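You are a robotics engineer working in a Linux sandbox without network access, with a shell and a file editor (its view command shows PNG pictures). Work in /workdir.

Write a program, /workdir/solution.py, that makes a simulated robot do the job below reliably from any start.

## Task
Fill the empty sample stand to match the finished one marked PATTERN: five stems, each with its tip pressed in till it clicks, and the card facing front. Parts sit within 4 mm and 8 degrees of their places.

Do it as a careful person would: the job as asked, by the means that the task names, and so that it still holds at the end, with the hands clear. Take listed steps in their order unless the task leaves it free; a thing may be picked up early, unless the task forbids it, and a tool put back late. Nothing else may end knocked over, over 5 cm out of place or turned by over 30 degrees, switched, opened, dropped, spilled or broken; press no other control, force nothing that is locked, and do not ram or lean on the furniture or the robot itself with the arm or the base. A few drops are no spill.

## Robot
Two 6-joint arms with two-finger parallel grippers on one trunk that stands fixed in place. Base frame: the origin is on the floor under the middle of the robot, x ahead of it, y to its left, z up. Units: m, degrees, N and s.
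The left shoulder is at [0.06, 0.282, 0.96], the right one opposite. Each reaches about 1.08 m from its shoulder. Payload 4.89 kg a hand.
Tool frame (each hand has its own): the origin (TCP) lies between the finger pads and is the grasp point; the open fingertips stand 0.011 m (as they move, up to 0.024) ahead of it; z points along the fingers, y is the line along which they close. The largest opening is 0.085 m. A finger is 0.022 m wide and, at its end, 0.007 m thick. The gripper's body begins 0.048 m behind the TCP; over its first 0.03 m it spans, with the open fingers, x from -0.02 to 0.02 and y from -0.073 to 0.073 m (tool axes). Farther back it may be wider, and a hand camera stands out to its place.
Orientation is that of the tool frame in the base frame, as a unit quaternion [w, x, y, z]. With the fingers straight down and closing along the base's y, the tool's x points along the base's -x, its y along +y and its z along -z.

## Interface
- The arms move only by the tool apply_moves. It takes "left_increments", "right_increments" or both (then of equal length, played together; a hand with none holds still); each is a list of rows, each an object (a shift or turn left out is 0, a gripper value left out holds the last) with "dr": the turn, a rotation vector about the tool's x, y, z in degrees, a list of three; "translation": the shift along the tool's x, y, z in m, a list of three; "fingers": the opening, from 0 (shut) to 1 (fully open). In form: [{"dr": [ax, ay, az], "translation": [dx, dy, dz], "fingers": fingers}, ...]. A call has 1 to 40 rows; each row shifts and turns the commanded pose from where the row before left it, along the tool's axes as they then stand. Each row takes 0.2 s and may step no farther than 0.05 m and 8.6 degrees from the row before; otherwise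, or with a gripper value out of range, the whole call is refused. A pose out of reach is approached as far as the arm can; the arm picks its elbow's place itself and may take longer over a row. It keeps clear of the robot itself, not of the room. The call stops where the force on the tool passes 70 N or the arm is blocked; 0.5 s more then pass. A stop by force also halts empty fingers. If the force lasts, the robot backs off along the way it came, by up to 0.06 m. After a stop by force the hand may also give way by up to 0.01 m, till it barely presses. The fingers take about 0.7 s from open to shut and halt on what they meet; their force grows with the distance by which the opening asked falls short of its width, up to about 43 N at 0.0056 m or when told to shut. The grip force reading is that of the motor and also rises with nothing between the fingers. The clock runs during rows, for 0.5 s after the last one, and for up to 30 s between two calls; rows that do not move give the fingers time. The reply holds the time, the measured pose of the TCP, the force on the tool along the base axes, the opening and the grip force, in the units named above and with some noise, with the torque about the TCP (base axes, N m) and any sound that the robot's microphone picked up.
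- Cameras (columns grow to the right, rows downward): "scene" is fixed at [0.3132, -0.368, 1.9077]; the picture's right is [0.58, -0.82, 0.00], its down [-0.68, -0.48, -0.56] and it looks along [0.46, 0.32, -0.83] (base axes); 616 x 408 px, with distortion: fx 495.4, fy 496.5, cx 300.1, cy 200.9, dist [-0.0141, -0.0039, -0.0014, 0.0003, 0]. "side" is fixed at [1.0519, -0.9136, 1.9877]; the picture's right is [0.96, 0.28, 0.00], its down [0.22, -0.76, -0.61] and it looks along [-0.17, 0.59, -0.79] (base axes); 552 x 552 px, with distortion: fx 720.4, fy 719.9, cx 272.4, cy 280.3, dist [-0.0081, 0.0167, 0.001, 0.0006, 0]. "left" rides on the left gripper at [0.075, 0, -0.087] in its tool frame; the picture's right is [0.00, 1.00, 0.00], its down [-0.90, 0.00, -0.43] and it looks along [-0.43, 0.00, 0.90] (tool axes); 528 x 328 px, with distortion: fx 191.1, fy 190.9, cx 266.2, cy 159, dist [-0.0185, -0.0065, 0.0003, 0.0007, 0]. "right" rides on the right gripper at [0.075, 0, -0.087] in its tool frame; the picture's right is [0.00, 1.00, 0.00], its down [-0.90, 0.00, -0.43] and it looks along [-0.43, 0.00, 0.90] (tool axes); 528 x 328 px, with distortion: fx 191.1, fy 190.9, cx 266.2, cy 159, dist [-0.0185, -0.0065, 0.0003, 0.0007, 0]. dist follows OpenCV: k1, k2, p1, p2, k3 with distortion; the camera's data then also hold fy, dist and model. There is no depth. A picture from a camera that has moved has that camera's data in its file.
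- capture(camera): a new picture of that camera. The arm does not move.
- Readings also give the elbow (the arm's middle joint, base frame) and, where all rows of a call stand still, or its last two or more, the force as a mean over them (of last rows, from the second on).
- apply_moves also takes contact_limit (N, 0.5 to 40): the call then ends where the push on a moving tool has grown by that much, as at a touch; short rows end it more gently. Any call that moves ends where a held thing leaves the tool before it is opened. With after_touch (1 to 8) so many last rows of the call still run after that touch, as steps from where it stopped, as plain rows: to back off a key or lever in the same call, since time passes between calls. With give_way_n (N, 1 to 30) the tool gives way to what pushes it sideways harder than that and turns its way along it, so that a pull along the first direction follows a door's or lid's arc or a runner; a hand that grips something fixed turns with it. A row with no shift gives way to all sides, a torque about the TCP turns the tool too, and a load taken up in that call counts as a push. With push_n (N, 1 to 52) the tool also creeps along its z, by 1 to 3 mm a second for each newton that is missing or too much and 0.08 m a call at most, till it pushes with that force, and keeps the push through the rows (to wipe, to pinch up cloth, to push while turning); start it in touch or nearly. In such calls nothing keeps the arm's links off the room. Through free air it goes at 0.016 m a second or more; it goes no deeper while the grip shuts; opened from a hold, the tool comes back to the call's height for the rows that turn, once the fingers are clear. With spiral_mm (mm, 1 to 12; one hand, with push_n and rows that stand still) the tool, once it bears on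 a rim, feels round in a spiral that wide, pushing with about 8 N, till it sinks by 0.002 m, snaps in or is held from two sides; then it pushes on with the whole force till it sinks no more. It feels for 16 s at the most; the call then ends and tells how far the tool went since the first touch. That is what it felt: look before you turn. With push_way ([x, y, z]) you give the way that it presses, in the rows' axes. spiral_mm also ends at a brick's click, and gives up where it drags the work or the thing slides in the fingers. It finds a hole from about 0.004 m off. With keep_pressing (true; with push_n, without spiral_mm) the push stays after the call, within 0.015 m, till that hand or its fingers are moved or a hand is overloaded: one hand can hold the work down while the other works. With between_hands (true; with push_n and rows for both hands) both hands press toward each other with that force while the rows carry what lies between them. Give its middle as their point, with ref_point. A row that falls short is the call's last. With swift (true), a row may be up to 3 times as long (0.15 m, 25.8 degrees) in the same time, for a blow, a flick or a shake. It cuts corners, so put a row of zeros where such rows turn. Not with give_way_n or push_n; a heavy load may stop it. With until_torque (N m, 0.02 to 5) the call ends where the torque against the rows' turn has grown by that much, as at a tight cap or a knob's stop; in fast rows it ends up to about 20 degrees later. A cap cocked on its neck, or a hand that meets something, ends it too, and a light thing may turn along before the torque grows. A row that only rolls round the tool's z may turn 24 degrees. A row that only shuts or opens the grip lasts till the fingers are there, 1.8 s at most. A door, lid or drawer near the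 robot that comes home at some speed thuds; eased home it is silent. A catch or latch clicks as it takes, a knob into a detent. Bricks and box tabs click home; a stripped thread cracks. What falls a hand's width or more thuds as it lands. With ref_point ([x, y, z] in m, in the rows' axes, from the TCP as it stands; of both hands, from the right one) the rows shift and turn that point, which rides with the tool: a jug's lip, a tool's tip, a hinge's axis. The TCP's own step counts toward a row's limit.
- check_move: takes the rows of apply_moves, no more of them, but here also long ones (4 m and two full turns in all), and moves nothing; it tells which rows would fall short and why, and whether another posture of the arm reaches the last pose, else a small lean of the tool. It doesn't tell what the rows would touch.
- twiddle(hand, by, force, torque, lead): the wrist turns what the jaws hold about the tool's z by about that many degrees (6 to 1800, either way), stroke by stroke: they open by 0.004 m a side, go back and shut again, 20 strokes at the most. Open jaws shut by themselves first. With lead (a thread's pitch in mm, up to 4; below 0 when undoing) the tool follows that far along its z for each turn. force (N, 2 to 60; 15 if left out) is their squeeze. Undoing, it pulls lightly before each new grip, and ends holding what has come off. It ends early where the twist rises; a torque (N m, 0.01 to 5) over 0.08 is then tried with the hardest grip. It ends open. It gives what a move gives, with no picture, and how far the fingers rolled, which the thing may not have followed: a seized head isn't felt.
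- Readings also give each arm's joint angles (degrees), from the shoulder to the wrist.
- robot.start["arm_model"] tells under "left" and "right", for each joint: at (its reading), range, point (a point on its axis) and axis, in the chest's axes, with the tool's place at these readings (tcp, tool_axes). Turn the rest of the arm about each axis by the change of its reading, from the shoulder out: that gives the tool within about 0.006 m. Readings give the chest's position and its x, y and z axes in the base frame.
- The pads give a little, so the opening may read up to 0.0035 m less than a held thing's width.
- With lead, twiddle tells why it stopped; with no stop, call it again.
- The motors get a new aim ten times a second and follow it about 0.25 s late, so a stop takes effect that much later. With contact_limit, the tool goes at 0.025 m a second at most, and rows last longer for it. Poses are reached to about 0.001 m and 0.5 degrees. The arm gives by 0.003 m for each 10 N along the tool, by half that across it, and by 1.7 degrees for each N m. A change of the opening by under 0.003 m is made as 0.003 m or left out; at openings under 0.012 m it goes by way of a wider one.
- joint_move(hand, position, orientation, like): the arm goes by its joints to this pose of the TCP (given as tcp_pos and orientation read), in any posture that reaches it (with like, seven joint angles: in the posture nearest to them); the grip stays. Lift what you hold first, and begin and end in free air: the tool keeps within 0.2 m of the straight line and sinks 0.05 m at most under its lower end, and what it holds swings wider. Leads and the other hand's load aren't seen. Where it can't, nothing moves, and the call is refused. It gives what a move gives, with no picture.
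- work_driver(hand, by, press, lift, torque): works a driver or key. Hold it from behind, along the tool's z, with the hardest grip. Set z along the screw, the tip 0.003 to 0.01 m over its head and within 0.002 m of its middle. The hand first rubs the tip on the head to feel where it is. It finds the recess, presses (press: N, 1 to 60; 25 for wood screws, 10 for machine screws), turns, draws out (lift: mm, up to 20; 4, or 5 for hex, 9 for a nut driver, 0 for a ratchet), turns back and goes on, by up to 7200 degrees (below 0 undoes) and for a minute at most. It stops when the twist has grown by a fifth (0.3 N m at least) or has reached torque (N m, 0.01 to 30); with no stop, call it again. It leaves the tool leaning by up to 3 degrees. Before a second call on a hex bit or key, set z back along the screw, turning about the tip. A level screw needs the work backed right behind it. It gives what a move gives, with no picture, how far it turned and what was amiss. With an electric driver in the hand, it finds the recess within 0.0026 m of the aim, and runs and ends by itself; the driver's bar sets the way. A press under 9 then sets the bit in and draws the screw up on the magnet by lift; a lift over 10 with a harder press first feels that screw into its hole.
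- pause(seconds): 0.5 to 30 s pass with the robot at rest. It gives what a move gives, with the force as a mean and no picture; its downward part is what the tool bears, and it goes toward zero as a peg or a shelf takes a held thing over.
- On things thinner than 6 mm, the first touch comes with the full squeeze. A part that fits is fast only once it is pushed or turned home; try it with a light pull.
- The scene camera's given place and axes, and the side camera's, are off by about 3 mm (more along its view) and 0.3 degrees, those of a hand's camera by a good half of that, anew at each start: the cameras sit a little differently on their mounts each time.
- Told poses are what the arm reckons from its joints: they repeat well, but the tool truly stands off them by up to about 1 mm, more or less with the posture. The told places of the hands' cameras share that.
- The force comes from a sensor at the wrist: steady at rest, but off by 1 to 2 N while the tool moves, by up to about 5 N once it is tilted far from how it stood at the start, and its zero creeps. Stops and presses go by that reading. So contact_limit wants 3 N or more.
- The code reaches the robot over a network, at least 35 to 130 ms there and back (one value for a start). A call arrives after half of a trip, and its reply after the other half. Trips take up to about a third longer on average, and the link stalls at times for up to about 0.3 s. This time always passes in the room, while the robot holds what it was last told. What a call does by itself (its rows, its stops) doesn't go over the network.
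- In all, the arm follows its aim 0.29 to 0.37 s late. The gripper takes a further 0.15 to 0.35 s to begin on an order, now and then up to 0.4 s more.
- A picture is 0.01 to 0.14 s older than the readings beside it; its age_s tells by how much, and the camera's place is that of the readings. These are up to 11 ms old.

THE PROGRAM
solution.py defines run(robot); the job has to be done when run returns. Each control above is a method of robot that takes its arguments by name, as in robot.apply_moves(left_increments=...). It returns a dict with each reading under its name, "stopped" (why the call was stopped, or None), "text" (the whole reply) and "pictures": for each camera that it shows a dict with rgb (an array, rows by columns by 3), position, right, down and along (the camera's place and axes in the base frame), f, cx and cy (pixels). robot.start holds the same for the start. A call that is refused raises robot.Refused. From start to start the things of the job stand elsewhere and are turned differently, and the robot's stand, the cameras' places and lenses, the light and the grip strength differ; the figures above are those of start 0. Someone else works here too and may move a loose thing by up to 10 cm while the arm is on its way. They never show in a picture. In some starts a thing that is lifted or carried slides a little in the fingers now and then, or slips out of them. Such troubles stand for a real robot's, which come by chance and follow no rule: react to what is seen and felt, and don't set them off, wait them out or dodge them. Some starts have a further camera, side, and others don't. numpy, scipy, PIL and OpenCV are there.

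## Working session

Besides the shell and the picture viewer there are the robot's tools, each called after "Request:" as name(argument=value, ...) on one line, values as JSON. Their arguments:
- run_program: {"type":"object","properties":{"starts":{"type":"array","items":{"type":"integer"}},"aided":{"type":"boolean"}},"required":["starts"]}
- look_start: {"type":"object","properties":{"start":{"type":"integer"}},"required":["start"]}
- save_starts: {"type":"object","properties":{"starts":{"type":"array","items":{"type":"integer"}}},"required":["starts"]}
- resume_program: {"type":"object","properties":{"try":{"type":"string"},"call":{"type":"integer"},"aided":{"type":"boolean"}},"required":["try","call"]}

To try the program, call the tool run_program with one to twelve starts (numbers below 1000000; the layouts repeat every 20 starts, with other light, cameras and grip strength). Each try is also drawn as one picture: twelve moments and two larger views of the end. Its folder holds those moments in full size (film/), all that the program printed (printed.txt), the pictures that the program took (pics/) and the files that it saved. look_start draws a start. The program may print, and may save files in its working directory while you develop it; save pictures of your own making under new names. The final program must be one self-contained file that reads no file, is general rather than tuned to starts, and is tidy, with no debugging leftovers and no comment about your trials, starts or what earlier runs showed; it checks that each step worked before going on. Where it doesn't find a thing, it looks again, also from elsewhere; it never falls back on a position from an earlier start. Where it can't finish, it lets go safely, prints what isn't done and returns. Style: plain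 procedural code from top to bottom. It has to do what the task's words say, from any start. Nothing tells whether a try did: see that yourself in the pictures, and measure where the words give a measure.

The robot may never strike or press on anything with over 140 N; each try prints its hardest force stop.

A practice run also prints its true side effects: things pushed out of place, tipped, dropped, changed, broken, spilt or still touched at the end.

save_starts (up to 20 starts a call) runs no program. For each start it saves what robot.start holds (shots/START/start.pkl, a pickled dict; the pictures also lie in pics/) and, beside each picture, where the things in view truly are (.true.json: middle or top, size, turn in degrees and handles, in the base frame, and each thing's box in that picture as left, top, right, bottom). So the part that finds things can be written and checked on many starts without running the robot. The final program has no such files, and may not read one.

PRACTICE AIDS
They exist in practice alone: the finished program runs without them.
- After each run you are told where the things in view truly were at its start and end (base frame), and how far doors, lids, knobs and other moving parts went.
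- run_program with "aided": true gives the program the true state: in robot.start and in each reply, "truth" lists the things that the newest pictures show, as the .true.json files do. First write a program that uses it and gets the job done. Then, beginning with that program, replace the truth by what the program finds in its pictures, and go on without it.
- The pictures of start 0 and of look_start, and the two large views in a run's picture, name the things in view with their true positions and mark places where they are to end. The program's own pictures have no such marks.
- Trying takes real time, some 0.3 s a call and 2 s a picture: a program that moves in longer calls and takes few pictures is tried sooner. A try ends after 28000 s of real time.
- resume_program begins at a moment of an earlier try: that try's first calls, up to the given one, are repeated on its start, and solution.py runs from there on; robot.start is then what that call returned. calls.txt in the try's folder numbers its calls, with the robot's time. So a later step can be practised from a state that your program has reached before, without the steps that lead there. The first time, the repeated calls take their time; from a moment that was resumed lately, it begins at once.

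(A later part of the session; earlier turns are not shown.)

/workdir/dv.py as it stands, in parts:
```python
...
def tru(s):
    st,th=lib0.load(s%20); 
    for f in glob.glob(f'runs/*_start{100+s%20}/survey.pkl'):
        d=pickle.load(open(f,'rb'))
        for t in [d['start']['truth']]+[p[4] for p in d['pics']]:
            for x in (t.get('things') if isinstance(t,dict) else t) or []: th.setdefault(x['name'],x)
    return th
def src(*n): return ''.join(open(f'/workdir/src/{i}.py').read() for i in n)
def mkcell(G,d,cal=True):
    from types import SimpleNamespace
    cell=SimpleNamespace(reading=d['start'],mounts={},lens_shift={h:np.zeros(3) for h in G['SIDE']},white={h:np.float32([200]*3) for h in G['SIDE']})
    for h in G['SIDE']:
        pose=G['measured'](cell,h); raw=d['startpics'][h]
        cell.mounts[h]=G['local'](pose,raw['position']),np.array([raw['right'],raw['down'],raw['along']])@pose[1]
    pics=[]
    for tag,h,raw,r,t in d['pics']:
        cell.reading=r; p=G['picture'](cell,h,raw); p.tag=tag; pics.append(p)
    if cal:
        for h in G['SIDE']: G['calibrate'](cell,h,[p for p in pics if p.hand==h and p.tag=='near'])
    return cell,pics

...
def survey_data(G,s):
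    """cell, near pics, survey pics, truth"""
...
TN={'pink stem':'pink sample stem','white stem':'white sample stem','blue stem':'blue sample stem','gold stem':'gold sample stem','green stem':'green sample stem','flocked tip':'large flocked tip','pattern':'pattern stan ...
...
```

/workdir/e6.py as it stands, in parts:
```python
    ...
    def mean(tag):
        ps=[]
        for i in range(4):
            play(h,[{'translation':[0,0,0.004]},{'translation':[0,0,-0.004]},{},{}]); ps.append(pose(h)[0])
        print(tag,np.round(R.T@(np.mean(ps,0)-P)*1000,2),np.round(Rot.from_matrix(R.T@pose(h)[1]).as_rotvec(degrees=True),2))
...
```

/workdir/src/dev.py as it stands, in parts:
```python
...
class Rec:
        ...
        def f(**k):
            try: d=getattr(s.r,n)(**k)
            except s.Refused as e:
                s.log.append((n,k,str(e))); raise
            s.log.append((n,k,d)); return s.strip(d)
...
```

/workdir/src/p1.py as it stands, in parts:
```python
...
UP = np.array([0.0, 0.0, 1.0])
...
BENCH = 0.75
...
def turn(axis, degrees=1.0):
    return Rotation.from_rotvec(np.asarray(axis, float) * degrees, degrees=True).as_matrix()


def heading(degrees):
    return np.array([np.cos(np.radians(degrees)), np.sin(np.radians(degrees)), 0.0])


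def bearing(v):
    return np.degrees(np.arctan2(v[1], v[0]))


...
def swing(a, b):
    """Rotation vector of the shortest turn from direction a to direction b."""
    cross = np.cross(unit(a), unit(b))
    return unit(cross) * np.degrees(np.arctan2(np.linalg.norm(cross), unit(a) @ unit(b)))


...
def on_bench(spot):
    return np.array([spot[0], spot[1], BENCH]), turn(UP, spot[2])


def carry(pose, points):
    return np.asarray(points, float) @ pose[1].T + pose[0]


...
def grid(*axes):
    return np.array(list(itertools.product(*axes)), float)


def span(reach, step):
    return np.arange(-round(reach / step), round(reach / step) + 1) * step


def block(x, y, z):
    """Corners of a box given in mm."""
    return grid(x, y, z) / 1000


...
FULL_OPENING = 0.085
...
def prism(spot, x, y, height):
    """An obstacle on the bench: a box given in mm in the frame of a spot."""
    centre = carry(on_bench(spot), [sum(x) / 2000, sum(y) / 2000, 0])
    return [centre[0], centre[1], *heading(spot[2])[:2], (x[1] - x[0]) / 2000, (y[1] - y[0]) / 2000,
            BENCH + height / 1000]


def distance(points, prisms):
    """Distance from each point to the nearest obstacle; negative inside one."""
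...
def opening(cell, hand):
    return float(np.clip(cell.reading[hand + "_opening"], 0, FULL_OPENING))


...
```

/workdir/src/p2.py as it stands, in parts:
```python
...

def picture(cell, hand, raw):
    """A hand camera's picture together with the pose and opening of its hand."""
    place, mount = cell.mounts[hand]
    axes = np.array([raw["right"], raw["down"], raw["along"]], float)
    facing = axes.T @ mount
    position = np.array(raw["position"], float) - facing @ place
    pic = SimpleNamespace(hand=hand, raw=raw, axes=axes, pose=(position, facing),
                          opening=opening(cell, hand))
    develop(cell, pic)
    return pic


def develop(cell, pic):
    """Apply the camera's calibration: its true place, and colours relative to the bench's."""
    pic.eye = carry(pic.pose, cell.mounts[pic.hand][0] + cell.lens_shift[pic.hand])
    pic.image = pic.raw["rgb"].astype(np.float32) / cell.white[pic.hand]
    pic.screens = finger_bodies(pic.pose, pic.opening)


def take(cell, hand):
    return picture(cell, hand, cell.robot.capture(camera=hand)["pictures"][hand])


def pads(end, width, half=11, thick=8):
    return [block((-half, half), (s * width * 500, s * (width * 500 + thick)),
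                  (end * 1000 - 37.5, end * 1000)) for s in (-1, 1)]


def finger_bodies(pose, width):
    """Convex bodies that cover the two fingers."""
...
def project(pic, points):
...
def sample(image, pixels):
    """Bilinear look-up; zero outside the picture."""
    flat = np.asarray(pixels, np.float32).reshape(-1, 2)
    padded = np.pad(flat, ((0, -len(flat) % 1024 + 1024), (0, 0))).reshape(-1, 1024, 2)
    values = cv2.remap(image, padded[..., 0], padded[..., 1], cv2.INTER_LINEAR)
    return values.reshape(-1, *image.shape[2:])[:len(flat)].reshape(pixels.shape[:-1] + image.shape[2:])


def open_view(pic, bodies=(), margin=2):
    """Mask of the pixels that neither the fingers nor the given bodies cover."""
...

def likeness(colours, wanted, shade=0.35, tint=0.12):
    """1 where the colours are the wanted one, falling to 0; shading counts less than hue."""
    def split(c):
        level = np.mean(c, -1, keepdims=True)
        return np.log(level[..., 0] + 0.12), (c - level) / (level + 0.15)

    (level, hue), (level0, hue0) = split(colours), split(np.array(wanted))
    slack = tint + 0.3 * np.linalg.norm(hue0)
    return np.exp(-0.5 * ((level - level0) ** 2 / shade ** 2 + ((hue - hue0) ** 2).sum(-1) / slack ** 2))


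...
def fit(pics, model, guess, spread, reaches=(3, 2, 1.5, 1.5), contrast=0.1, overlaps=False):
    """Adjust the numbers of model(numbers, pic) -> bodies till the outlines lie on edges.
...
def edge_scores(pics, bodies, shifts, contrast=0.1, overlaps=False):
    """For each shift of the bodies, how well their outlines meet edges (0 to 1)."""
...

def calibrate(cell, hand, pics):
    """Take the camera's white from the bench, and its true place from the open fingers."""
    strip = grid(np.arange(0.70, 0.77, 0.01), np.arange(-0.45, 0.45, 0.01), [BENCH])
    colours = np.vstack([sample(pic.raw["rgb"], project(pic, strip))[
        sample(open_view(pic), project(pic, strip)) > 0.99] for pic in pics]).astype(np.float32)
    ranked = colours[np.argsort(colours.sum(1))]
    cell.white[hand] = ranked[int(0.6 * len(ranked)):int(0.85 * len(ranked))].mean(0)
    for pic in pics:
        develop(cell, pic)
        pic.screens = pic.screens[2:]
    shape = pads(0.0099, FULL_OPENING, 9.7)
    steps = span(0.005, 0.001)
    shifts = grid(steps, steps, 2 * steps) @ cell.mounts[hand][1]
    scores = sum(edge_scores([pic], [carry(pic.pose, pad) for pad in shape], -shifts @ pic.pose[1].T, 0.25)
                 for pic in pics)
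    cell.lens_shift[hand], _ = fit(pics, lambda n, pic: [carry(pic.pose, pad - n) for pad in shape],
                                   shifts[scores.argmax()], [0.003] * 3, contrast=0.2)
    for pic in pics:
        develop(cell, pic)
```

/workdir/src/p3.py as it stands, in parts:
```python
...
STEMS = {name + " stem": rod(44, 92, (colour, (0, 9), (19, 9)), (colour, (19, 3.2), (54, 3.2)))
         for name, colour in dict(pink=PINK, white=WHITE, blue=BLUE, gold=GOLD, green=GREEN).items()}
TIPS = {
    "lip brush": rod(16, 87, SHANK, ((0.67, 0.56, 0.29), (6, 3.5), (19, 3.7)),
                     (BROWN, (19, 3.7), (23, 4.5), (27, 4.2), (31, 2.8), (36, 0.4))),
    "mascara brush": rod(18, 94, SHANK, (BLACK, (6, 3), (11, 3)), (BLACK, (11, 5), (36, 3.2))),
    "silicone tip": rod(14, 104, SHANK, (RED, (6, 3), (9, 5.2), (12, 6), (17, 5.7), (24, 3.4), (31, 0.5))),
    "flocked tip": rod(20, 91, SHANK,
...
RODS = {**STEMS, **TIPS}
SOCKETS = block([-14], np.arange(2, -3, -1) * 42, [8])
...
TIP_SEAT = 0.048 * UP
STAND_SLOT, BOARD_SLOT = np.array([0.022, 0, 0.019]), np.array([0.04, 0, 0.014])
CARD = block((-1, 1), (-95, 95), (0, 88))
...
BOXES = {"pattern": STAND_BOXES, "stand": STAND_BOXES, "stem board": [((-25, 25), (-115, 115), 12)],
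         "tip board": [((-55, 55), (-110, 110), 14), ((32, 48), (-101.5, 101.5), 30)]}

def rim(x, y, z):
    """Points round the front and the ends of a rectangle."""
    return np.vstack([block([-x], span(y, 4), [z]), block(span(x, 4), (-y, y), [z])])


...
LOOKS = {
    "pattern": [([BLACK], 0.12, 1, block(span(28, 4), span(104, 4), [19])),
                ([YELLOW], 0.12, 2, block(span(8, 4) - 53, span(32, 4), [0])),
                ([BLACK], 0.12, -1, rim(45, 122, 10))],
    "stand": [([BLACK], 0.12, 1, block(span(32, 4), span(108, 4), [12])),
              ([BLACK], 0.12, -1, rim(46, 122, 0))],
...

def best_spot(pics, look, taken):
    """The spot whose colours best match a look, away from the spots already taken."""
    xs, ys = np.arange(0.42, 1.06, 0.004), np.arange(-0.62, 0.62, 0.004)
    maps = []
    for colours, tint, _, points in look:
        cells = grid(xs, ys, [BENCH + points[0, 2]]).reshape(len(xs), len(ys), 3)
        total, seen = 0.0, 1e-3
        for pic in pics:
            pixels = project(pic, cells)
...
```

View /workdir/v/a.png

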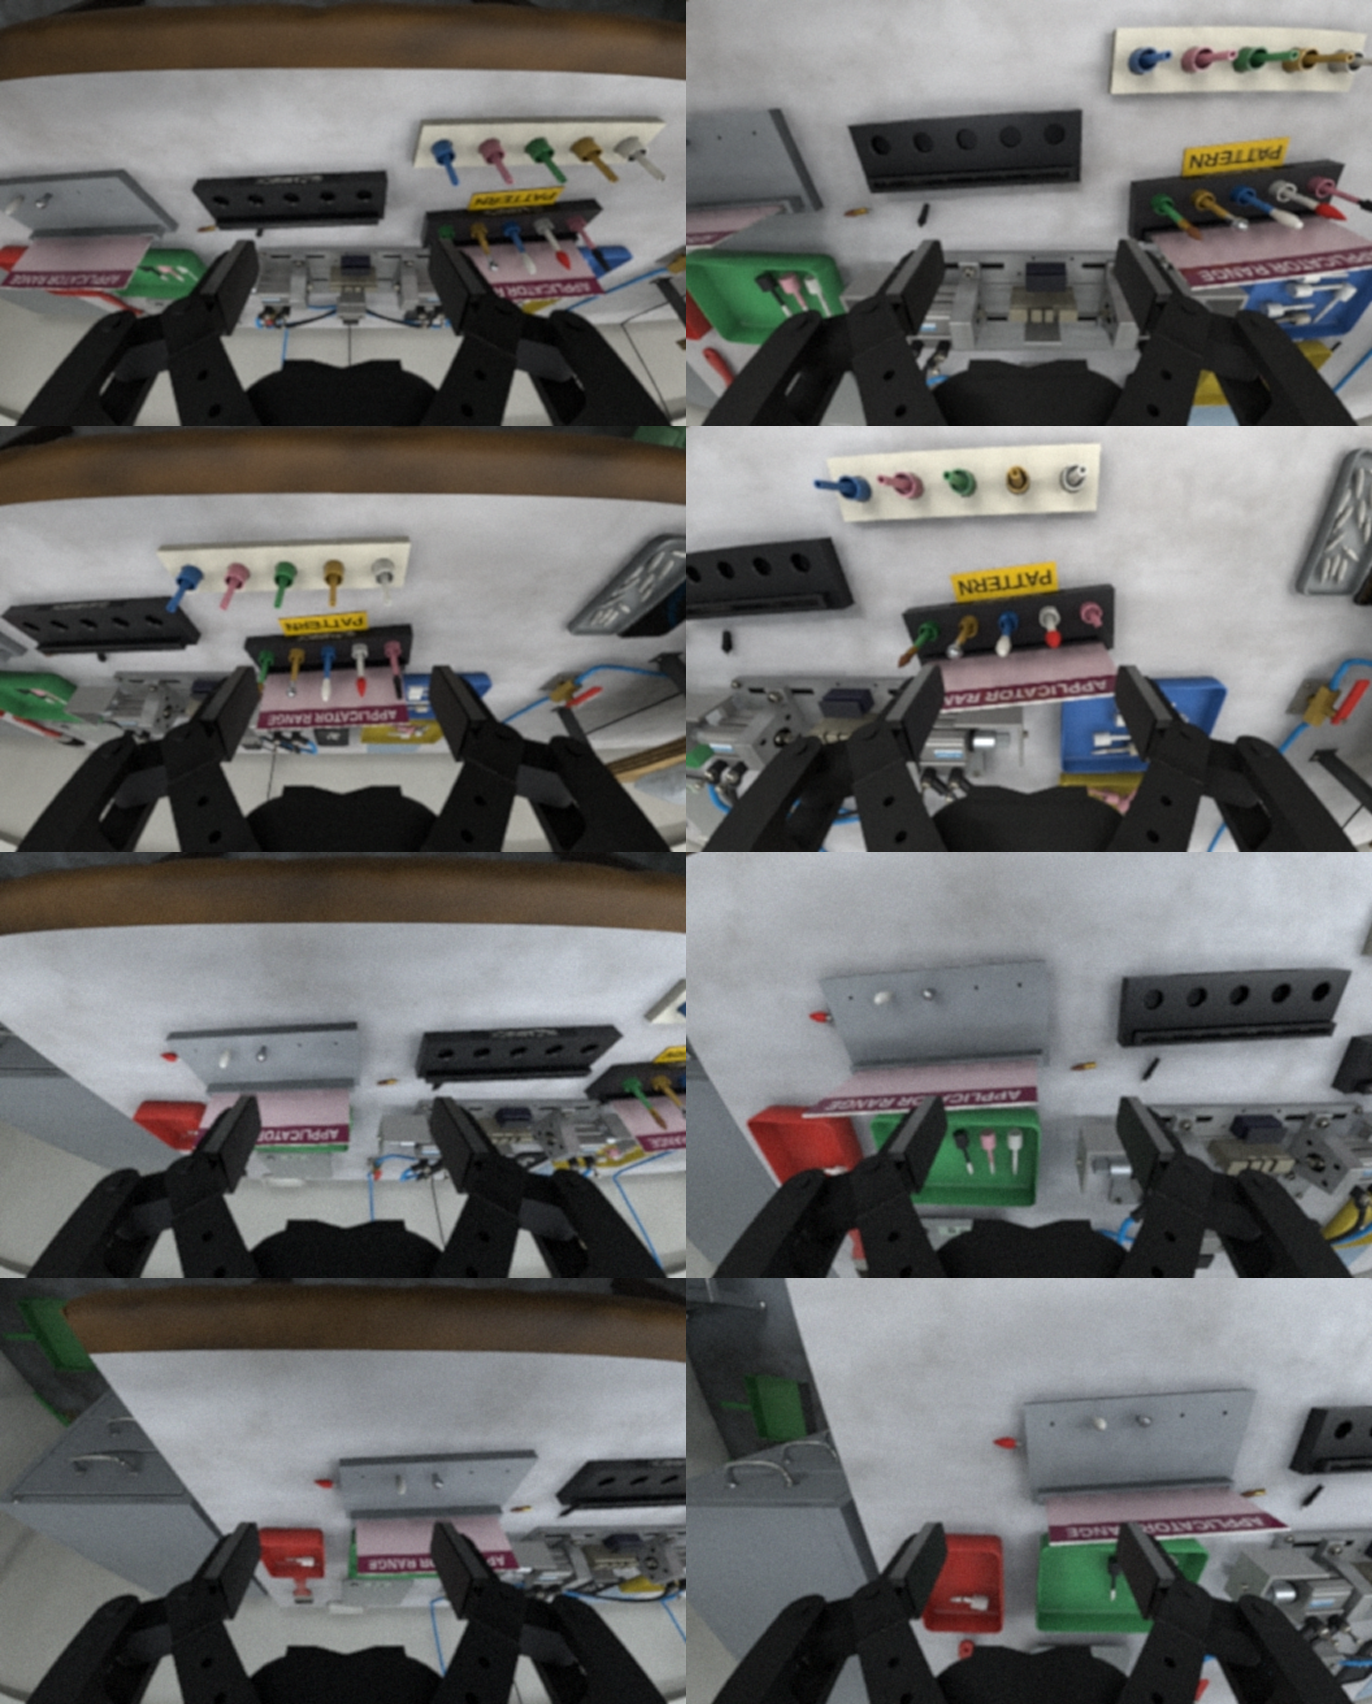

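```bash
cd /workdir && cat >> src/p3.py <<'E'
def bodies_of(name, spot):
    """The boxes that a stand or board is made of."""
    return [carry(on_bench(spot), block(x, y, (0, top))) for x, y, top in BOXES[name]]


def slot_of(cell, name):
    """The pose of a card that stands in the slot of that stand or board."""
    pose = on_bench(cell.spots[name])
    return carry(pose, BOARD_SLOT if name == "tip board" else STAND_SLOT), pose[1]


def fit_spot(pics, name, guess, reach=0.012):
    """Fit a stand or board to the edges near a guess.  Returns its spot and the fit's support."""
    shifts = grid(span(reach, 0.002), span(reach, 0.002), [0])
    yaws = span(6, 1.5)
    scores = [edge_scores(pics, bodies_of(name, guess + [0, 0, yaw])[:1], shifts) for yaw in yaws]
    i, j = np.unravel_index(np.argmax(scores), np.shape(scores))
    return fit(pics, lambda spot, _: bodies_of(name, spot)[:1], guess + shifts[j] + [0, 0, yaws[i]],
               (0.003, 0.003, 2))


# ---------------------------------------------------------------- finding stems and tips

def rod_bodies(name, foot, axis):
    return [carry((foot, turn(swing(UP, axis))), body) for body in RODS[name].bodies]


def match(pics, name, feet, axes, masks=None):
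    """How well a stem or tip shows at each of the places: its colours inside, a change outside."""
    part = RODS[name]
    heights = np.r_[part.heights, -0.003, part.length + 0.003]
    radii = np.r_[part.radii, 0, 0]
    centres = feet[:, None] + heights[:, None] * np.broadcast_to(axes, feet.shape)[:, None]
    total, weights = np.zeros(len(feet)), np.full(len(feet), 1e-6)
    for pic, mask in zip(pics, masks or [open_view(pic, margin=1) for pic in pics]):
        if not sample(mask, project(pic, centres[::7, ::5])).any():
            continue
        rays = centres - pic.eye
        sideways = np.cross(np.broadcast_to(axes, feet.shape)[:, None], rays)
        far, wide = np.linalg.norm(rays, axis=-1), np.linalg.norm(sideways, axis=-1) + 1e-9
        middle = project(pic, centres)
        across = project(pic, centres + sideways * ((radii + 1e-5) / wide)[..., None]) - middle
        beyond = across * (1 + 1.8 / np.linalg.norm(across, axis=-1, keepdims=True).clip(1e-6))
        left, right, inner_left, inner_right = (
            sample(pic.image, middle + step) for step in (beyond, -beyond, 0.45 * across, -0.45 * across))
        inner = (inner_left + inner_right) / 2
        change = np.tanh(np.linalg.norm([left - inner_left, right - inner_right], axis=-1) / 0.15)
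        shown = likeness(inner[:, :-2], part.colours) * np.sqrt(change[0] * change[1])[:, :-2]
        ends = np.tanh(np.linalg.norm(inner[:, -2:] - inner[:, [0, -3]], axis=-1) / 0.15).mean(1)
        weight = (sample(mask, middle) > 0.99) * (wide / far) ** 2 * (0.25 / far) ** 3 * np.sqrt(radii)
        total += (shown * weight[:, :-2]).sum(1) * (0.7 + 0.3 * ends)
        weights += weight.sum(1)
    return total / np.maximum(weights, 0.3 * np.sqrt(radii).sum())


def best_match(pics, name, feet, axes, masks=None):
    scores = match(pics, name, feet, axes, masks)
    best = scores.argmax()
    return SimpleNamespace(foot=feet[best], axis=np.broadcast_to(axes, feet.shape)[best], score=scores[best])


def standing_near(pics, name, foot, reach=0.0045):
    steps = span(reach, 0.0015)
    return best_match(pics, name, foot + grid(steps, steps, [0]), UP)


def lying(name, middles, headings):
    """Feet and axes of a part that lies with its middle over these points of the ground."""
    part, lie, angles = RODS[name], np.radians(RODS[name].lie), np.radians(headings)
    axes = np.stack([np.cos(angles) * np.sin(lie), np.sin(angles) * np.sin(lie), 0 * angles + np.cos(lie)], -1)
    return middles + part.rest * UP - axes * [1, 1, 0] * part.length / 2, axes


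def lying_near(pics, name, middle, masks=None):
    """The best place for a lying part round a point, searched coarsely and then finely."""
    length, facing = RODS[name].length, 0.0
    for along, step, across, turns in ((0.3 * length, 0.005, 0.0, span(180, 15)), (0.004, 0.002, 0.003, span(12, 6))):
        a, b, angles = grid(span(along, step), span(across, 0.0015), facing + turns).T
        offsets = (a + 1j * b) * np.exp(1j * np.radians(angles))
        middles = middle + np.stack([offsets.real, offsets.imag, 0 * a], -1)
        found = best_match(pics, name, *lying(name, middles, angles), masks)
        facing = bearing(found.axis)
        middle = np.r_[(found.foot + found.axis * length / 2)[:2], middle[2]]
    return found


def ground(cell, points):
    """Height of the bench, board or stand under each point."""
    levels = np.full(len(points), BENCH)
    for name, spot in cell.spots.items():
        inside = distance(points * [1, 1, 0], [prism(spot, *BOXES[name][0])]) < 0
        levels[inside] = BENCH + BOXES[name][0][2] / 1000
    return levels


def specks(cell, pics, masks, count=30):
    """The points of the work area where something small stands out from its surroundings."""
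    xs = np.arange(cell.area[0], cell.area[1], 0.0015)
    ys = np.arange(cell.area[2], cell.area[3], 0.0015)
    points = grid(xs, ys, [0])
    points[:, 2] = ground(cell, points)
    cells = points.reshape(len(xs), len(ys), 3) + 0.005 * UP
    total, weights = 0.0, 1e-3
    for pic, mask in zip(pics, masks):
        coarse = np.uint8(np.clip(pic.image * 160, 0, 255))
        odd = np.linalg.norm(cv2.GaussianBlur(pic.image, (0, 0), 0.8) - cv2.medianBlur(coarse, 21) / 160, axis=-1)
        pixels = project(pic, cells)
        weight = (sample(mask, pixels) > 0.99) * (0.3 / np.linalg.norm(cells - pic.eye, axis=-1)) ** 4
        total, weights = total + weight * np.sqrt(sample(np.float32(odd), pixels)), weights + weight
    strength = cv2.GaussianBlur(np.float32(total / weights), (0, 0), 2.5)
    peaks = np.flatnonzero(strength == cv2.dilate(strength, np.ones((13, 13))))
    peaks = peaks[distance(points[peaks], [prism(cell.spots["pattern"], (-70, 45), (-115, 115), 100)]) > 0]
    return points[peaks[np.argsort(-strength.ravel()[peaks])[:count]]]


def assign(candidates):
    """Give each part its own place, from a table of the matches of parts at places."""
    names = list(candidates)
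    scores = np.array([[found.score for found in candidates[name]] for name in names])
    return {names[i]: (j, candidates[names[i]][j]) for i, j in zip(*linear_sum_assignment(-scores))}


def read_pattern(cell, pics):
    """The stem and the tip for each socket, from the left."""
    feet = carry(on_bench(cell.spots["pattern"]), SOCKETS)
    return {name: place for names, lift in ((STEMS, 0), (TIPS, TIP_SEAT)) for name, place in assign(
        {name: [standing_near(pics, name, foot + lift) for foot in feet] for name in names}).items()}
E
cat > t6.py <<'E'
from dv import *
import time,sys
exec(src('p1','p2','p3'))
np.set_printoptions(precision=2,suppress=True,linewidth=200)
for s in range(100,120):
    cell,near,far,T=survey_data(globals(),s); cell.spots={}; out=[]; t=time.time()
    for n in LOOKS:
        sp,sc=best_spot(near,LOOKS[n],cell.spots.values()); cell.spots[n]=sp
    for n in LOOKS:
        sp=cell.spots[n]; pics=sorted(far,key=lambda p:np.linalg.norm(p.eye[:2]-sp[:2]+[0.08,0]))[:3]
        sp,sc=fit_spot(pics,n,sp,0.03); cell.spots[n]=sp
        x=T.get(TN.get(n,n)) or tru(s)[TN.get(n,n)]
        tt=np.r_[x['centre'][:2],x['yaw']+90]; tt[:2]+=0.015*(n=='pattern')*heading(tt[2])[:2]
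        out.append('%s %s %.2f |'%(n,((sp-tt)*[1000,1000,1]).round().astype(int),sc))
    P=read_pattern(cell,far)
    print(s,*out,''.join(str(j) for j,f in P.values()),np.array([f.score for j,f in P.values()]),round(time.time()-t,1))
E
python t6.py
```

```text
100 pattern [-2  0  0] 0.55 | stand [-2 -1  0] 0.87 | tip board [-1 -3  0] 0.60 | stem board [-3 11  0] 0.59 | 0123440123 [0.69 0.72 0.66 0.67 0.58 0.79 0.62 0.85 0.77 0.65] 5.8
101 pattern [-3  0  0] 0.64 | stand [-3  1  0] 0.71 | tip board [21  0  0] 0.32 | stem board [-3  0  0] 0.67 | 0123440123 [0.69 0.69 0.69 0.73 0.6  0.69 0.65 0.84 0.91 0.7 ] 5.9
102 pattern [ 1 -3  0] 0.46 | stand [0 0 0] 0.57 | tip board [1 2 0] 0.43 | stem board [1 0 0] 0.66 | 0123440123 [0.7  0.75 0.75 0.78 0.56 0.78 0.61 0.78 0.85 0.72] 5.2
103 pattern [-2 -1  0] 0.67 | stand [-1 -2  0] 0.69 | tip board [-4 -3  0] 0.40 | stem board [-2  4  0] 0.78 | 0123440123 [0.66 0.64 0.61 0.69 0.65 0.69 0.76 0.81 0.79 0.69] 5.7
104 pattern [ 1 -1  0] 0.55 | stand [0 2 0] 0.80 | tip board [1 1 0] 0.57 | stem board [ 1 -1  0] 0.90 | 0123440123 [0.6  0.54 0.58 0.69 0.63 0.57 0.7  0.76 0.87 0.69] 5.6
105 pattern [-2  0  0] 0.45 | stand [-4  1  1] 0.66 | tip board [-5 -1  0] 0.42 | stem board [-2 -1  0] 0.50 | 0123440123 [0.66 0.48 0.52 0.56 0.45 0.55 0.58 0.78 0.69 0.54] 5.8
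106 pattern [-2 -6  0] 0.53 | stand [-2  0  0] 0.61 | tip board [-2 -1  0] 0.60 | stem board [-1  0  0] 0.87 | 0123440123 [0.62 0.49 0.61 0.63 0.54 0.48 0.76 0.83 0.83 0.72] 5.6
107 pattern [ 0 -4  0] 0.59 | stand [-1  0  0] 0.39 | tip board [-12   0   0] 0.41 | stem board [ 0 -2  0] 0.80 | 0123440123 [0.44 0.44 0.52 0.59 0.62 0.6  0.74 0.85 0.88 0.68] 5.8
108 pattern [1 1 0] 0.66 | stand [ 0 -1  0] 0.78 | tip board [-16  -1   0] 0.46 | stem board [0 1 0] 0.84 | 0123440123 [0.64 0.54 0.64 0.67 0.68 0.72 0.66 0.83 0.76 0.62] 5.9
109 pattern [-2  0  0] 0.57 | stand [-1  0  0] 0.53 | tip board [-15   0   0] 0.39 | stem board [-5 17  0] 0.73 | 0123440123 [0.7  0.68 0.69 0.77 0.7  0.73 0.69 0.88 0.88 0.69] 5.8
110 pattern [-2 -3  0] 0.51 | stand [-1 -2  0] 0.33 | tip board [ 3 -1  0] 0.48 | stem board [-1 -3  0] 0.56 | 0123440123 [0.56 0.54 0.54 0.53 0.47 0.6  0.55 0.71 0.88 0.56] 5.6
111 pattern [-2  1  1] 0.67 | stand [-3 -1  0] 0.60 | tip board [ 0 -1  0] 0.65 | stem board [-3  0  0] 0.69 | 0123440123 [0.68 0.72 0.68 0.66 0.59 0.71 0.61 0.73 0.78 0.57] 5.5
112 pattern [-1 -2  0] 0.60 | stand [-1  1 -1] 0.50 | tip board [ 5 -3  0] 0.46 | stem board [-1  0  0] 0.69 | 0123440123 [0.65 0.6  0.58 0.58 0.55 0.62 0.62 0.77 0.83 0.53] 5.7
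113 pattern [ 1  0 -1] 0.69 | stand [0 0 0] 0.77 | tip board [-1 -1  0] 0.52 | stem board [0 1 0] 0.82 | 0123440123 [0.63 0.58 0.62 0.62 0.53 0.59 0.59 0.8  0.83 0.6 ] 5.6
114 pattern [-1  1  0] 0.50 | stand [-2 -1  0] 0.39 | tip board [1 2 0] 0.53 | stem board [-1  0  0] 0.74 | 0123440123 [0.52 0.54 0.51 0.48 0.46 0.53 0.52 0.71 0.78 0.58] 6.0
115 pattern [ 0 -2 -1] 0.64 | stand [-1  0  0] 0.71 | tip board [-1 -2  0] 0.52 | stem board [-1 -1  0] 0.76 | 0123440123 [0.58 0.49 0.52 0.57 0.5  0.49 0.51 0.7  0.72 0.56] 5.8
116 pattern [-1  1  0] 0.62 | stand [-1  0  0] 0.61 | tip board [ 2 -2  0] 0.52 | stem board [-3  1  0] 0.82 | 0123440123 [0.62 0.5  0.53 0.56 0.48 0.59 0.47 0.81 0.59 0.37] 5.9
117 pattern [ 1 -3  0] 0.64 | stand [ 0 -2  0] 0.72 | tip board [ 0 -1  0] 0.45 | stem board [ 0 -2  0] 0.90 | 0123440123 [0.54 0.5  0.53 0.54 0.51 0.57 0.51 0.73 0.76 0.56] 5.6
118 pattern [ 0 -3  0] 0.54 | stand [-1 -1 -1] 0.53 | tip board [ 2 -1  0] 0.58 | stem board [-1 -2  0] 0.62 | 0123440123 [0.55 0.45 0.52 0.58 0.49 0.58 0.5  0.75 0.67 0.5 ] 5.7
119 pattern [ 3 -3  0] 0.59 | stand [ 2 -2  0] 0.57 | tip board [ 0 -1  0] 0.61 | stem board [ 3 -1  0] 0.69 | 0123440123 [0.56 0.53 0.55 0.54 0.49 0.55 0.6  0.73 0.82 0.62] 5.5
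```

```bash
cd /workdir && python - <<'E'
import re
s=open('src/p3.py').read()
a=s.index('def best_spot'); b=s.index('# ---------------------------------------------------------------- finding stems and tips')
s=s[:a]+'''def best_spot(pics, look, taken, near, reach):
    """The spot whose colours best match a look, near a point and off the spots already taken."""
    xs, ys = near[0] + span(min(reach, 0.3) + 0.15, 0.004), near[1] + span(reach + 0.15, 0.004)
    maps = []
    for colours, tint, _, points in look:
        cells = grid(xs, ys, [BENCH + points[0, 2]]).reshape(len(xs), len(ys), 3)
        total, seen = 0.0, 1e-3
        for pic in pics:
            pixels = project(pic, cells)
            weight = (sample(open_view(pic), pixels) > 0.99) * nearness(pic, cells)
            image = sample(cv2.GaussianBlur(pic.image, (0, 0), 0.7), pixels)
            total = total + weight * np.max([likeness(image, c, tint=tint) for c in colours], 0)
            seen = seen + weight
        maps.append(np.float32(total / seen))
    centres = grid(xs, ys, [0])
    free = (abs(centres[:, :2] - near[:2]) < [min(reach, 0.3), reach]).all(1)
    for spot in taken:
        free &= distance(centres, [prism(spot, (-55, 55), (-150, 150), 0)]) > 0
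    best = (-np.inf, None)
    for yaw in span(45, 3):
        score = 0
        for (_, _, weight, points), likely in zip(look, maps):
            kernel = np.zeros((81, 81), np.float32)
            cells = np.round(points @ turn(UP, yaw).T / 0.004).astype(int) + 40
            np.add.at(kernel, (cells[:, 0], cells[:, 1]), weight / len(points))
            score = score + cv2.filter2D(likely, -1, kernel, borderType=cv2.BORDER_CONSTANT).ravel() * free
        best = max(best, (score.max(), (*centres[score.argmax(), :2], yaw)))
    return np.array(best[1]), best[0]


def card_pose(name, spot):
    """The pose of a card that stands in the slot of that stand or board."""
    pose = on_bench(spot)
    return carry(pose, BOARD_SLOT if name == "tip board" else STAND_SLOT), pose[1]


def bodies_of(cell, name, spot):
    """The boxes that a stand or board is made of, and its card if it has one."""
    cards = [carry(card_pose(name, spot), CARD)] if name in ("pattern", cell.card_in) else []
    return [carry(on_bench(spot), block(x, y, (0, top))) for x, y, top in BOXES[name]] + cards


def fit_spot(cell, pics, name, guess, reach=0.008):
    """Fit a stand or board to the edges near a guess.  Returns its spot and the fit's support."""
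    shifts = grid(span(reach, 0.001), span(reach, 0.001), [0])
    yaws = span(4, 1)
    scores = [edge_scores(pics, bodies_of(cell, name, guess + [0, 0, yaw]), shifts) for yaw in yaws]
    i, j = np.unravel_index(np.argmax(scores), np.shape(scores))
    return fit(pics, lambda spot, _: bodies_of(cell, name, spot), guess + shifts[j] + [0, 0, yaws[i]],
               (0.002, 0.002, 1.5), reaches=(2, 1.5, 1.5))


'''+s[b:]
s=s.replace('''(0.3 / np.linalg.norm(cells - pic.eye, axis=-1)) ** 4''','nearness(pic, cells)')
open('src/p3.py','w').write(s)
s=open('src/p2.py').read()
s=s.replace('''def likeness(''','''def nearness(pic, points):
    """A weight that favours the pictures taken from close by."""
    return (0.3 / np.linalg.norm(points - pic.eye, axis=-1)) ** 4


def likeness(''')
open('src/p2.py','w').write(s)
E
cat > t6.py <<'E'
from dv import *
import time,sys
exec(src('p1','p2','p3'))
np.set_printoptions(precision=2,suppress=True,linewidth=200)
SP={}
for s in range(100,120):
    cell,near,far,T=survey_data(globals(),s); cell.spots={}; cell.card_in='tip board'; out=[]; t=time.time()
    for n in LOOKS:
        cell.spots[n],sc=best_spot(near,LOOKS[n],cell.spots.values(),(0.74,0),0.55)
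    for n in LOOKS:
        sp,sc0=best_spot(far,LOOKS[n],[v for k,v in cell.spots.items() if k!=n],cell.spots[n],0.13); sp0=sp
        pics=sorted(far,key=lambda p:np.linalg.norm(p.eye[:2]-sp[:2]+[0.08,0]))[:3]
        sp,sc=fit_spot(cell,pics,n,sp); cell.spots[n]=sp
        x=T.get(TN.get(n,n)) or tru(s)[TN.get(n,n)]
        tt=np.r_[x['centre'][:2],x['yaw']+90]; tt[:2]+=0.015*(n=='pattern')*heading(tt[2])[:2]
        out.append('%s %s %.2f %.2f |'%(((sp0-tt)*[1000,1000,1]).round().astype(int),((sp-tt)*[1000,1000,1]).round().astype(int),sc0,sc))
    SP[s]=cell.spots
    print(s,*out,round(time.time()-t,1))
pickle.dump(SP,open('v/spots.pkl','wb'))
E
python t6.py
```

```text
100 [-4 -6 -1] [-2  0  0] 2.19 0.62 | [-1  0  1] [-2 -1  0] 0.72 0.92 | [-2  0  0] [-3 -3  0] 1.03 0.69 | [-3  0  1] [-4  0  0] 1.27 0.71 | 5.1
101 [-4  1 -1] [-3  0  0] 2.15 0.81 | [-4 -2 -2] [-4  1  0] 0.80 0.63 | [-3  0  1] [-3  1  1] 0.75 0.61 | [-2  1 -1] [-3  0  0] 1.13 0.67 | 5.1
102 [ 3 -3  0] [ 0 -3  0] 2.07 0.66 | [ 1 -3 -2] [ 1  0 -1] 0.76 0.55 | [2 0 0] [ 0 -1  0] 0.60 0.63 | [ 1 -2 -2] [1 0 0] 1.11 0.66 | 5.2
103 [-2  0 -4] [-2 -1  0] 2.08 0.71 | [ 0 -4  2] [-1 -2  0] 0.71 0.66 | [-4 -1 -1] [-4 -1  0] 0.47 0.44 | [-1 -1  0] [-2 -1  0] 1.00 0.87 | 5.2
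104 [-3 -5  3] [0 0 0] 1.98 0.71 | [0 0 0] [0 2 0] 0.73 0.67 | [-2 -2  0] [-1  0  0] 1.05 0.53 | [0 3 1] [ 1 -1  0] 1.02 0.90 | 4.9
105 [-4  3 -1] [-2  0  0] 2.03 0.62 | [-2  4 -1] [-4  1  0] 0.61 0.64 | [-6  0  0] [-5 -1  0] 0.30 0.58 | [-4  0  1] [-2 -1  0] 0.44 0.46 | 5.1
106 [ -6 -11   0] [-2 -2 -1] 2.06 0.59 | [-2 -2  1] [-3  0  0] 0.68 0.57 | [-2 -2  0] [-3 -1  0] 0.46 0.66 | [-37 125   0] [-38 116   2] 0.49 0.12 | 5.0
107 [-3 -1  0] [-1 -1  0] 2.12 0.54 | [2 0 0] [-1  0  0] 0.74 0.61 | [ 2 -4  0] [1 0 0] 0.83 0.51 | [-1  2  0] [ 0 -2  0] 0.72 0.80 | 5.5
108 [-1 -2  0] [2 1 0] 2.01 0.67 | [ 1 -3 -2] [ 0 -1  0] 0.74 0.90 | [-2 -3 -1] [-2 -1  0] 0.70 0.67 | [-1 -1  1] [0 1 0] 0.70 0.84 | 5.3
109 [-2  2 -1] [-2  0  0] 2.11 0.75 | [ 1 -4 -1] [-1  0  0] 0.69 0.63 | [-2  0  0] [-1  0  0] 0.57 0.62 | [-1  0  1] [-2  3  0] 1.10 0.74 | 5.6
110 [-6  0 -4] [-3 -3  0] 1.88 0.61 | [-3 -4  0] [-2  0  1] 0.71 0.37 | [11 -1  5] [ 2 -1  0] 0.51 0.52 | [-3  0  1] [-1 -3  0] 1.13 0.56 | 5.7
111 [-2 -4  4] [-2  1  1] 2.04 0.72 | [ 0 -6  1] [-3 -1  0] 0.74 0.62 | [-3 -1  0] [-2 -1  0] 0.49 0.51 | [-3  0  0] [-3  0  0] 1.15 0.68 | 5.2
112 [-4 -4  1] [-1 -1  0] 1.91 0.72 | [-4 -2 -2] [-1  1 -1] 0.70 0.42 | [ 3 -2  2] [ 2 -1  0] 0.70 0.52 | [-19 -42  -1] [-16 -34   0] 0.60 0.48 | 5.2
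113 [0 7 0] [ 1  0 -1] 1.99 0.82 | [-3 -5 -2] [ 0 -1  0] 0.76 0.70 | [-2  0  0] [-1 -1  0] 1.05 0.74 | [2 2 0] [0 1 0] 1.17 0.81 | 5.3
114 [-3  5 -1] [-1  1  0] 2.02 0.69 | [-5 -4  0] [-2 -1  0] 0.72 0.57 | [-2 -1  0] [1 1 0] 0.88 0.63 | [-3 -1  0] [-1  0  0] 0.82 0.74 | 5.2
115 [-4  0  0] [ 0 -2 -1] 1.92 0.80 | [-3 -2  1] [-2  0  0] 0.72 0.67 | [-2 -2  0] [-3 -2  0] 0.64 0.62 | [-1  1  0] [-1 -1  0] 1.03 0.76 | 5.1
116 [-3 -4  0] [-2  1  1] 1.75 0.68 | [-2 -6  0] [-1  0  1] 0.61 0.64 | [-4 -2  0] [ 2 -3  0] 0.79 0.57 | [  7 -43   2] [  7 -37   0] 0.33 0.65 | 5.4
117 [-1 -7  0] [ 1 -3  0] 1.89 0.72 | [-5 -7 -1] [-1 -2  0] 0.66 0.74 | [-1 -4  0] [-2 -1  0] 0.87 0.49 | [-1 -2  1] [ 0 -2  0] 0.63 0.90 | 5.2
118 [-4 -6 -2] [ 0 -3  0] 1.89 0.68 | [-5 -2 -2] [-1 -1 -1] 0.59 0.41 | [-2 -2  0] [ 2 -1  0] 0.82 0.70 | [-84  84  -1] [-94  94   2] 0.43 0.51 | 5.9
119 [-2 -2 -6] [ 3 -3  0] 1.90 0.63 | [-3 -2  0] [ 1 -2  0] 0.71 0.60 | [-2  0 -1] [-1 -1  1] 0.86 0.38 | [ 3 -3  1] [ 3 -1  0] 0.88 0.69 | 5.2
```

```bash
cd /workdir && cat > t7.py <<'E'
from dv import *
exec(src('p1','p2','p3'))
np.set_printoptions(precision=2,suppress=True,linewidth=200)
def col(p,pts):
    px=project(p,pts); ok=sample(open_view(p),px)>0.99
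    return np.median(sample(p.image,px)[ok],0) if ok.sum()>10 else np.zeros(3)
for s in (106,110,112,116,118):
    cell,near,far,T=survey_data(globals(),s); print(s,cell.white)
    for n,pts,ring in (('stem board',LOOKS['stem board'][0][3],rim(40,130,0)),('tip board',LOOKS['tip board'][3][3],rim(70,125,0))):
      x=T.get(n) or tru(s)[n]; pose=on_bench(np.r_[x['centre'][:2],x['yaw']+90])
      for p in near+far:
        if p.hand==('left' if n=='stem board' else 'right') and s in (106,118,116): print('  ',n,p.tag,col(p,carry(pose,pts)),col(p,carry(pose,ring)))
E
python t7.py
```

```text
106 {'left': array([215.27, 208.33, 196.9 ], dtype=float32), 'right': array([238.3 , 217.34, 194.63], dtype=float32)}
   stem board near [1.07 1.06 0.98] [0.96 0.96 0.96]
   stem board near [1.   0.99 0.91] [0.92 0.92 0.92]
   stem board far [1.13 1.09 0.95] [1.05 1.02 0.97]
   stem board far [1.08 1.04 0.92] [1.02 0.99 0.94]
   tip board near [0.71 0.73 0.73] [0.84 0.84 0.84]
   tip board near [0.64 0.65 0.65] [0.82 0.82 0.82]
   tip board far [0.95 0.88 0.8 ] [1.11 1.02 0.91]
   tip board far [0.82 0.76 0.68] [1.01 0.92 0.82]
110 {'left': array([144.82, 144.58, 144.27], dtype=float32), 'right': array([137.61, 142.42, 146.25], dtype=float32)}
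112 {'left': array([210.04, 199.47, 192.19], dtype=float32), 'right': array([217.99, 209.07, 201.45], dtype=float32)}
116 {'left': array([218.93, 192.68, 174.64], dtype=float32), 'right': array([200.26, 194.24, 185.04], dtype=float32)}
   stem board near [1.06 1.05 0.98] [0.95 0.95 0.96]
   stem board near [1.12 1.11 1.04] [1.01 1.01 1.02]
   stem board far [1.24 1.08 0.92] [1.14 1.01 0.92]
   stem board far [1.24 1.08 0.92] [1.13 1.   0.91]
   stem board far [1.12 0.98 0.82] [0.98 0.86 0.79]
   stem board far [1.15 1.   0.85] [1.05 0.93 0.86]
   tip board near [0.72 0.74 0.75] [0.88 0.88 0.89]
   tip board near [0.7  0.71 0.73] [0.87 0.87 0.88]
   tip board far [0.71 0.71 0.69] [0.84 0.81 0.78]
   tip board far [0.69 0.68 0.66] [0.81 0.78 0.76]
   tip board far [0.67 0.67 0.65] [0.88 0.85 0.82]
   tip board far [0.72 0.71 0.7 ] [0.89 0.87 0.84]
118 {'left': array([218.23, 202.59, 187.71], dtype=float32), 'right': array([249.45, 239.94, 230.88], dtype=float32)}
   stem board near [1.01 1.   0.94] [0.96 0.96 0.97]
   stem board near [1.03 1.02 0.95] [0.96 0.96 0.97]
   stem board far [1.09 1.   0.86] [1.02 0.95 0.89]
   stem board far [0. 0. 0.] [0. 0. 0.]
   stem board far [1.14 1.04 0.9 ] [1.   0.93 0.87]
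   stem board far [1.04 0.95 0.81] [0.92 0.85 0.8 ]
   tip board near [0.76 0.78 0.79] [0.91 0.9  0.91]
   tip board near [0.66 0.68 0.69] [0.81 0.8  0.81]
   tip board far [0.91 0.89 0.87] [1.09 1.04 1.  ]
   tip board far [0.88 0.85 0.83] [1.03 0.98 0.95]
   tip board far [0.82 0.8  0.78] [1.   0.95 0.92]
   tip board far [0.83 0.81 0.79] [0.98 0.94 0.9 ]
```

```bash
cd /workdir && python - <<'E'
s=open('src/p2.py').read()
a=s.index('def picture('); b=s.index('def take(')
s=s[:a]+'''def picture(cell, hand, raw):
    """A hand camera's picture, with its hand's pose and with colours relative to the bench's."""
    place, mount = cell.mounts[hand]
    axes = np.array([raw["right"], raw["down"], raw["along"]], float)
    facing = axes.T @ mount
    pose = np.array(raw["position"], float) - facing @ place, facing
    pic = SimpleNamespace(hand=hand, raw=raw, axes=axes, pose=pose, image=raw["rgb"].astype(np.float32),
                          eye=carry(pose, place + cell.lens_shift[hand]),
                          screens=finger_bodies(pose, opening(cell, hand)))
    points = grid(np.arange(*cell.area[:2], 0.005), np.arange(*cell.area[2:], 0.005), [BENCH])
    pixels = project(pic, points[ground(cell, points) == BENCH])
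    colours = sample(pic.image, pixels)[sample(open_view(pic), pixels) > 0.99]
    if len(colours) > 200:
        ranked = colours[np.argsort(colours.sum(1))]
        cell.white[hand] = ranked[int(0.55 * len(ranked)):int(0.8 * len(ranked))].mean(0)
    pic.image /= cell.white[hand]
    return pic


'''+s[b:]
a=s.index('def calibrate(')
s=s[:a]+'''def calibrate(cell, hand, pics):
    """Find the camera's true place on the hand from the open fingers in its pictures."""
    bare = [SimpleNamespace(**{**vars(pic), "screens": pic.screens[2:]}) for pic in pics]
    shape = pads(0.0099, FULL_OPENING, 9.7)
    steps = span(0.005, 0.001)
    shifts = grid(steps, steps, 2 * steps) @ cell.mounts[hand][1]
    scores = sum(edge_scores([pic], [carry(pic.pose, pad) for pad in shape], -shifts @ pic.pose[1].T, 0.25)
                 for pic in bare)
    shift, _ = fit(bare, lambda n, pic: [carry(pic.pose, pad - n) for pad in shape],
                   shifts[scores.argmax()], [0.003] * 3, contrast=0.2)
    cell.lens_shift[hand] = cell.lens_shift[hand] + shift
    for pic in pics:
        pic.eye = pic.eye + pic.pose[1] @ shift


'''
open('src/p2.py','w').write(s)
s=open('dv.py').read()
s=s.replace("cell=SimpleNamespace(reading=d['start'],","cell=SimpleNamespace(area=(0.70,0.77,-0.45,0.45),spots={},card_in='tip board',reading=d['start'],")
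s=s.replace("""    for tag,h,raw,r,t in d['pics']:
        cell.reading=r; p=G['picture'](cell,h,raw); p.tag=tag; pics.append(p)
    if cal:
        for h in G['SIDE']: G['calibrate'](cell,h,[p for p in pics if p.hand==h and p.tag=='near'])
""","""    for k,(tag,h,raw,r,t) in enumerate(d['pics']):
        if k==4:
            for hh in G['SIDE']: G['calibrate'](cell,hh,[p for p in pics if p.hand==hh])
            for n in G['LOOKS']: cell.spots[n],sc=G['best_spot'](pics,G['LOOKS'][n],cell.spots.values(),(0.74,0),0.55)
            back=max(cell.spots['tip board'][0]+0.04,cell.spots['pattern'][0]+0.005)
            cell.area=(back-0.21,back+0.07,cell.spots['tip board'][1]-0.25,cell.spots['pattern'][1]+0.2)
        cell.reading=r; p=G['picture'](cell,h,raw); p.tag=tag; pics.append(p)
""")
open('dv.py','w').write(s)
s=open('t6.py').read()
s=s.replace("cell.spots={}; ","").replace("""    for n in LOOKS:
        cell.spots[n],sc=best_spot(near,LOOKS[n],cell.spots.values(),(0.74,0),0.55)
""","")
open('t6.py','w').write(s)
E
python t6.py
```

```text
100 [-4 -2 -1] [-1  1  0] 2.22 0.68 | [ 3 -8  1] [-2  0  0] 0.72 0.76 | [-2  0  0] [-3 -1  0] 1.13 0.66 | [ 1  0 -2] [-2  1  0] 1.21 0.75 | 3.1
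101 [-4 -3  2] [-1  0  0] 2.17 0.78 | [ 0 -2 -2] [-2  0  0] 0.79 0.74 | [-3  0  1] [-3  0  0] 0.91 0.48 | [-2  1 -1] [-2  0  0] 1.16 0.69 | 2.5
102 [-5 -3  0] [0 0 0] 2.07 0.87 | [ 1 -3 -2] [-1  0  0] 0.76 0.86 | [-2  0  0] [0 0 0] 0.96 0.76 | [-3  2  1] [-1  0  0] 1.07 0.77 | 2.4
103 [-2  0 -4] [-1  0 -1] 2.11 0.69 | [0 0 2] [ 0 -1  0] 0.73 0.69 | [-4 -1 -1] [-3 -1  0] 0.95 0.43 | [-1 -1  0] [-1  0  0] 1.14 0.86 | 2.3
104 [-3 -1  0] [-1  2 -1] 2.05 0.72 | [0 0 0] [-1  1  0] 0.76 0.85 | [-2 -2  0] [0 0 0] 0.97 0.68 | [ 0 -1  1] [0 1 0] 1.18 0.91 | 2.3
105 [-4 -1 -1] [-1  0  0] 2.21 0.66 | [ 2  4 -1] [-1  2  0] 0.73 0.66 | [-6  4  0] [-1  1  0] 0.89 0.41 | [0 0 1] [-1 -1  0] 1.15 0.74 | 2.4
106 [-6 -7  0] [-1 -1  0] 2.10 0.81 | [ 2 -2  1] [-1 -1  0] 0.76 0.85 | [-2 -2  0] [-2 -2  0] 1.05 0.61 | [-1  1  0] [-1 -2  0] 1.21 0.97 | 2.4
107 [-3 -1  0] [ 1 -1  0] 2.13 0.83 | [2 4 0] [-1 -1  0] 0.76 0.84 | [-2  0  0] [-2 -1  0] 0.90 0.51 | [-1  2  0] [-1  0  0] 1.02 0.89 | 2.8
108 [-1  6  0] [0 0 0] 2.06 0.82 | [-3 -3  1] [-1 -1  0] 0.76 0.71 | [-2 -3 -1] [-2  0  0] 0.88 0.55 | [-1 -1  1] [0 0 0] 1.11 0.88 | 2.8
109 [-2  6 -1] [-2  0  0] 2.04 0.75 | [ 1 -4 -1] [-1 -1  0] 0.76 0.81 | [-6 -4  0] [-3 -1  0] 0.85 0.55 | [-1  0  1] [-1 -1  0] 0.99 0.78 | 2.4
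110 [-2 -8  2] [ 0 -1  0] 2.07 0.63 | [ 1 -4  0] [0 0 0] 0.76 0.75 | [-5  3 -1] [-3  0  0] 0.97 0.44 | [ 1  0 -2] [ 0 -1  0] 1.26 0.80 | 2.6
111 [-2 -4  4] [0 1 1] 2.03 0.76 | [-4 -6 -2] [-2 -1  0] 0.77 0.84 | [-3 -1  0] [-3  0  0] 1.06 0.59 | [-3  0  0] [-1  0  0] 1.19 0.67 | 2.5
112 [-4 -4  1] [-1 -1  0] 2.07 0.71 | [-4 -2 -2] [-1  0 -1] 0.75 0.62 | [-1 -2  2] [-1  0  0] 1.01 0.43 | [-3 -2 -1] [-2  0  0] 1.14 0.73 | 2.8
113 [-4  3  0] [ 0  0 -1] 1.95 0.82 | [-3 -5 -2] [-1  0  0] 0.73 0.83 | [-6  0  0] [-2 -1  0] 1.07 0.67 | [-2 -2  0] [-1  1  0] 1.14 0.82 | 2.5
114 [-3  1 -1] [0 2 0] 2.10 0.63 | [-5 -4  0] [-2 -1  0] 0.76 0.57 | [-2 -1  0] [-3  0  0] 0.96 0.48 | [ 1 -1  0] [-1  1  0] 1.23 0.78 | 2.5
115 [-4  0  0] [ 0 -1 -1] 1.90 0.80 | [-7 -2  1] [-1  0  0] 0.73 0.73 | [-2 -2  0] [ 1 -1  0] 0.88 0.75 | [-1  1  0] [-1  0  0] 1.05 0.75 | 3.2
116 [-3 -4 -3] [-1  0  1] 1.97 0.77 | [ 2 -6  0] [ 0 -1  0] 0.74 0.73 | [-4 -2  0] [ 0 -1  0] 1.07 0.63 | [-1  1 -1] [-2 -1  0] 1.23 0.87 | 2.7
117 [-1 -3  3] [ 0 -1  0] 1.98 0.73 | [-5 -7 -1] [-1  0  0] 0.73 0.81 | [-1  0  0] [-2 -1  0] 0.91 0.54 | [-1  2  1] [ 0 -1  0] 1.16 0.89 | 2.8
118 [ 0 -6  1] [ 1 -1  0] 2.03 0.63 | [-5 -2 -2] [-1  0 -1] 0.71 0.82 | [-2 -2  0] [-2 -1  0] 1.09 0.54 | [ 0  0 -1] [0 0 0] 1.27 0.59 | 2.8
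119 [-2 -6 -3] [ 0 -1  0] 2.02 0.72 | [-3 -2  0] [-1  0  0] 0.75 0.81 | [-2  0 -1] [-3  0  1] 0.98 0.45 | [-1  1  1] [-1  0  0] 1.16 0.79 | 2.5
```

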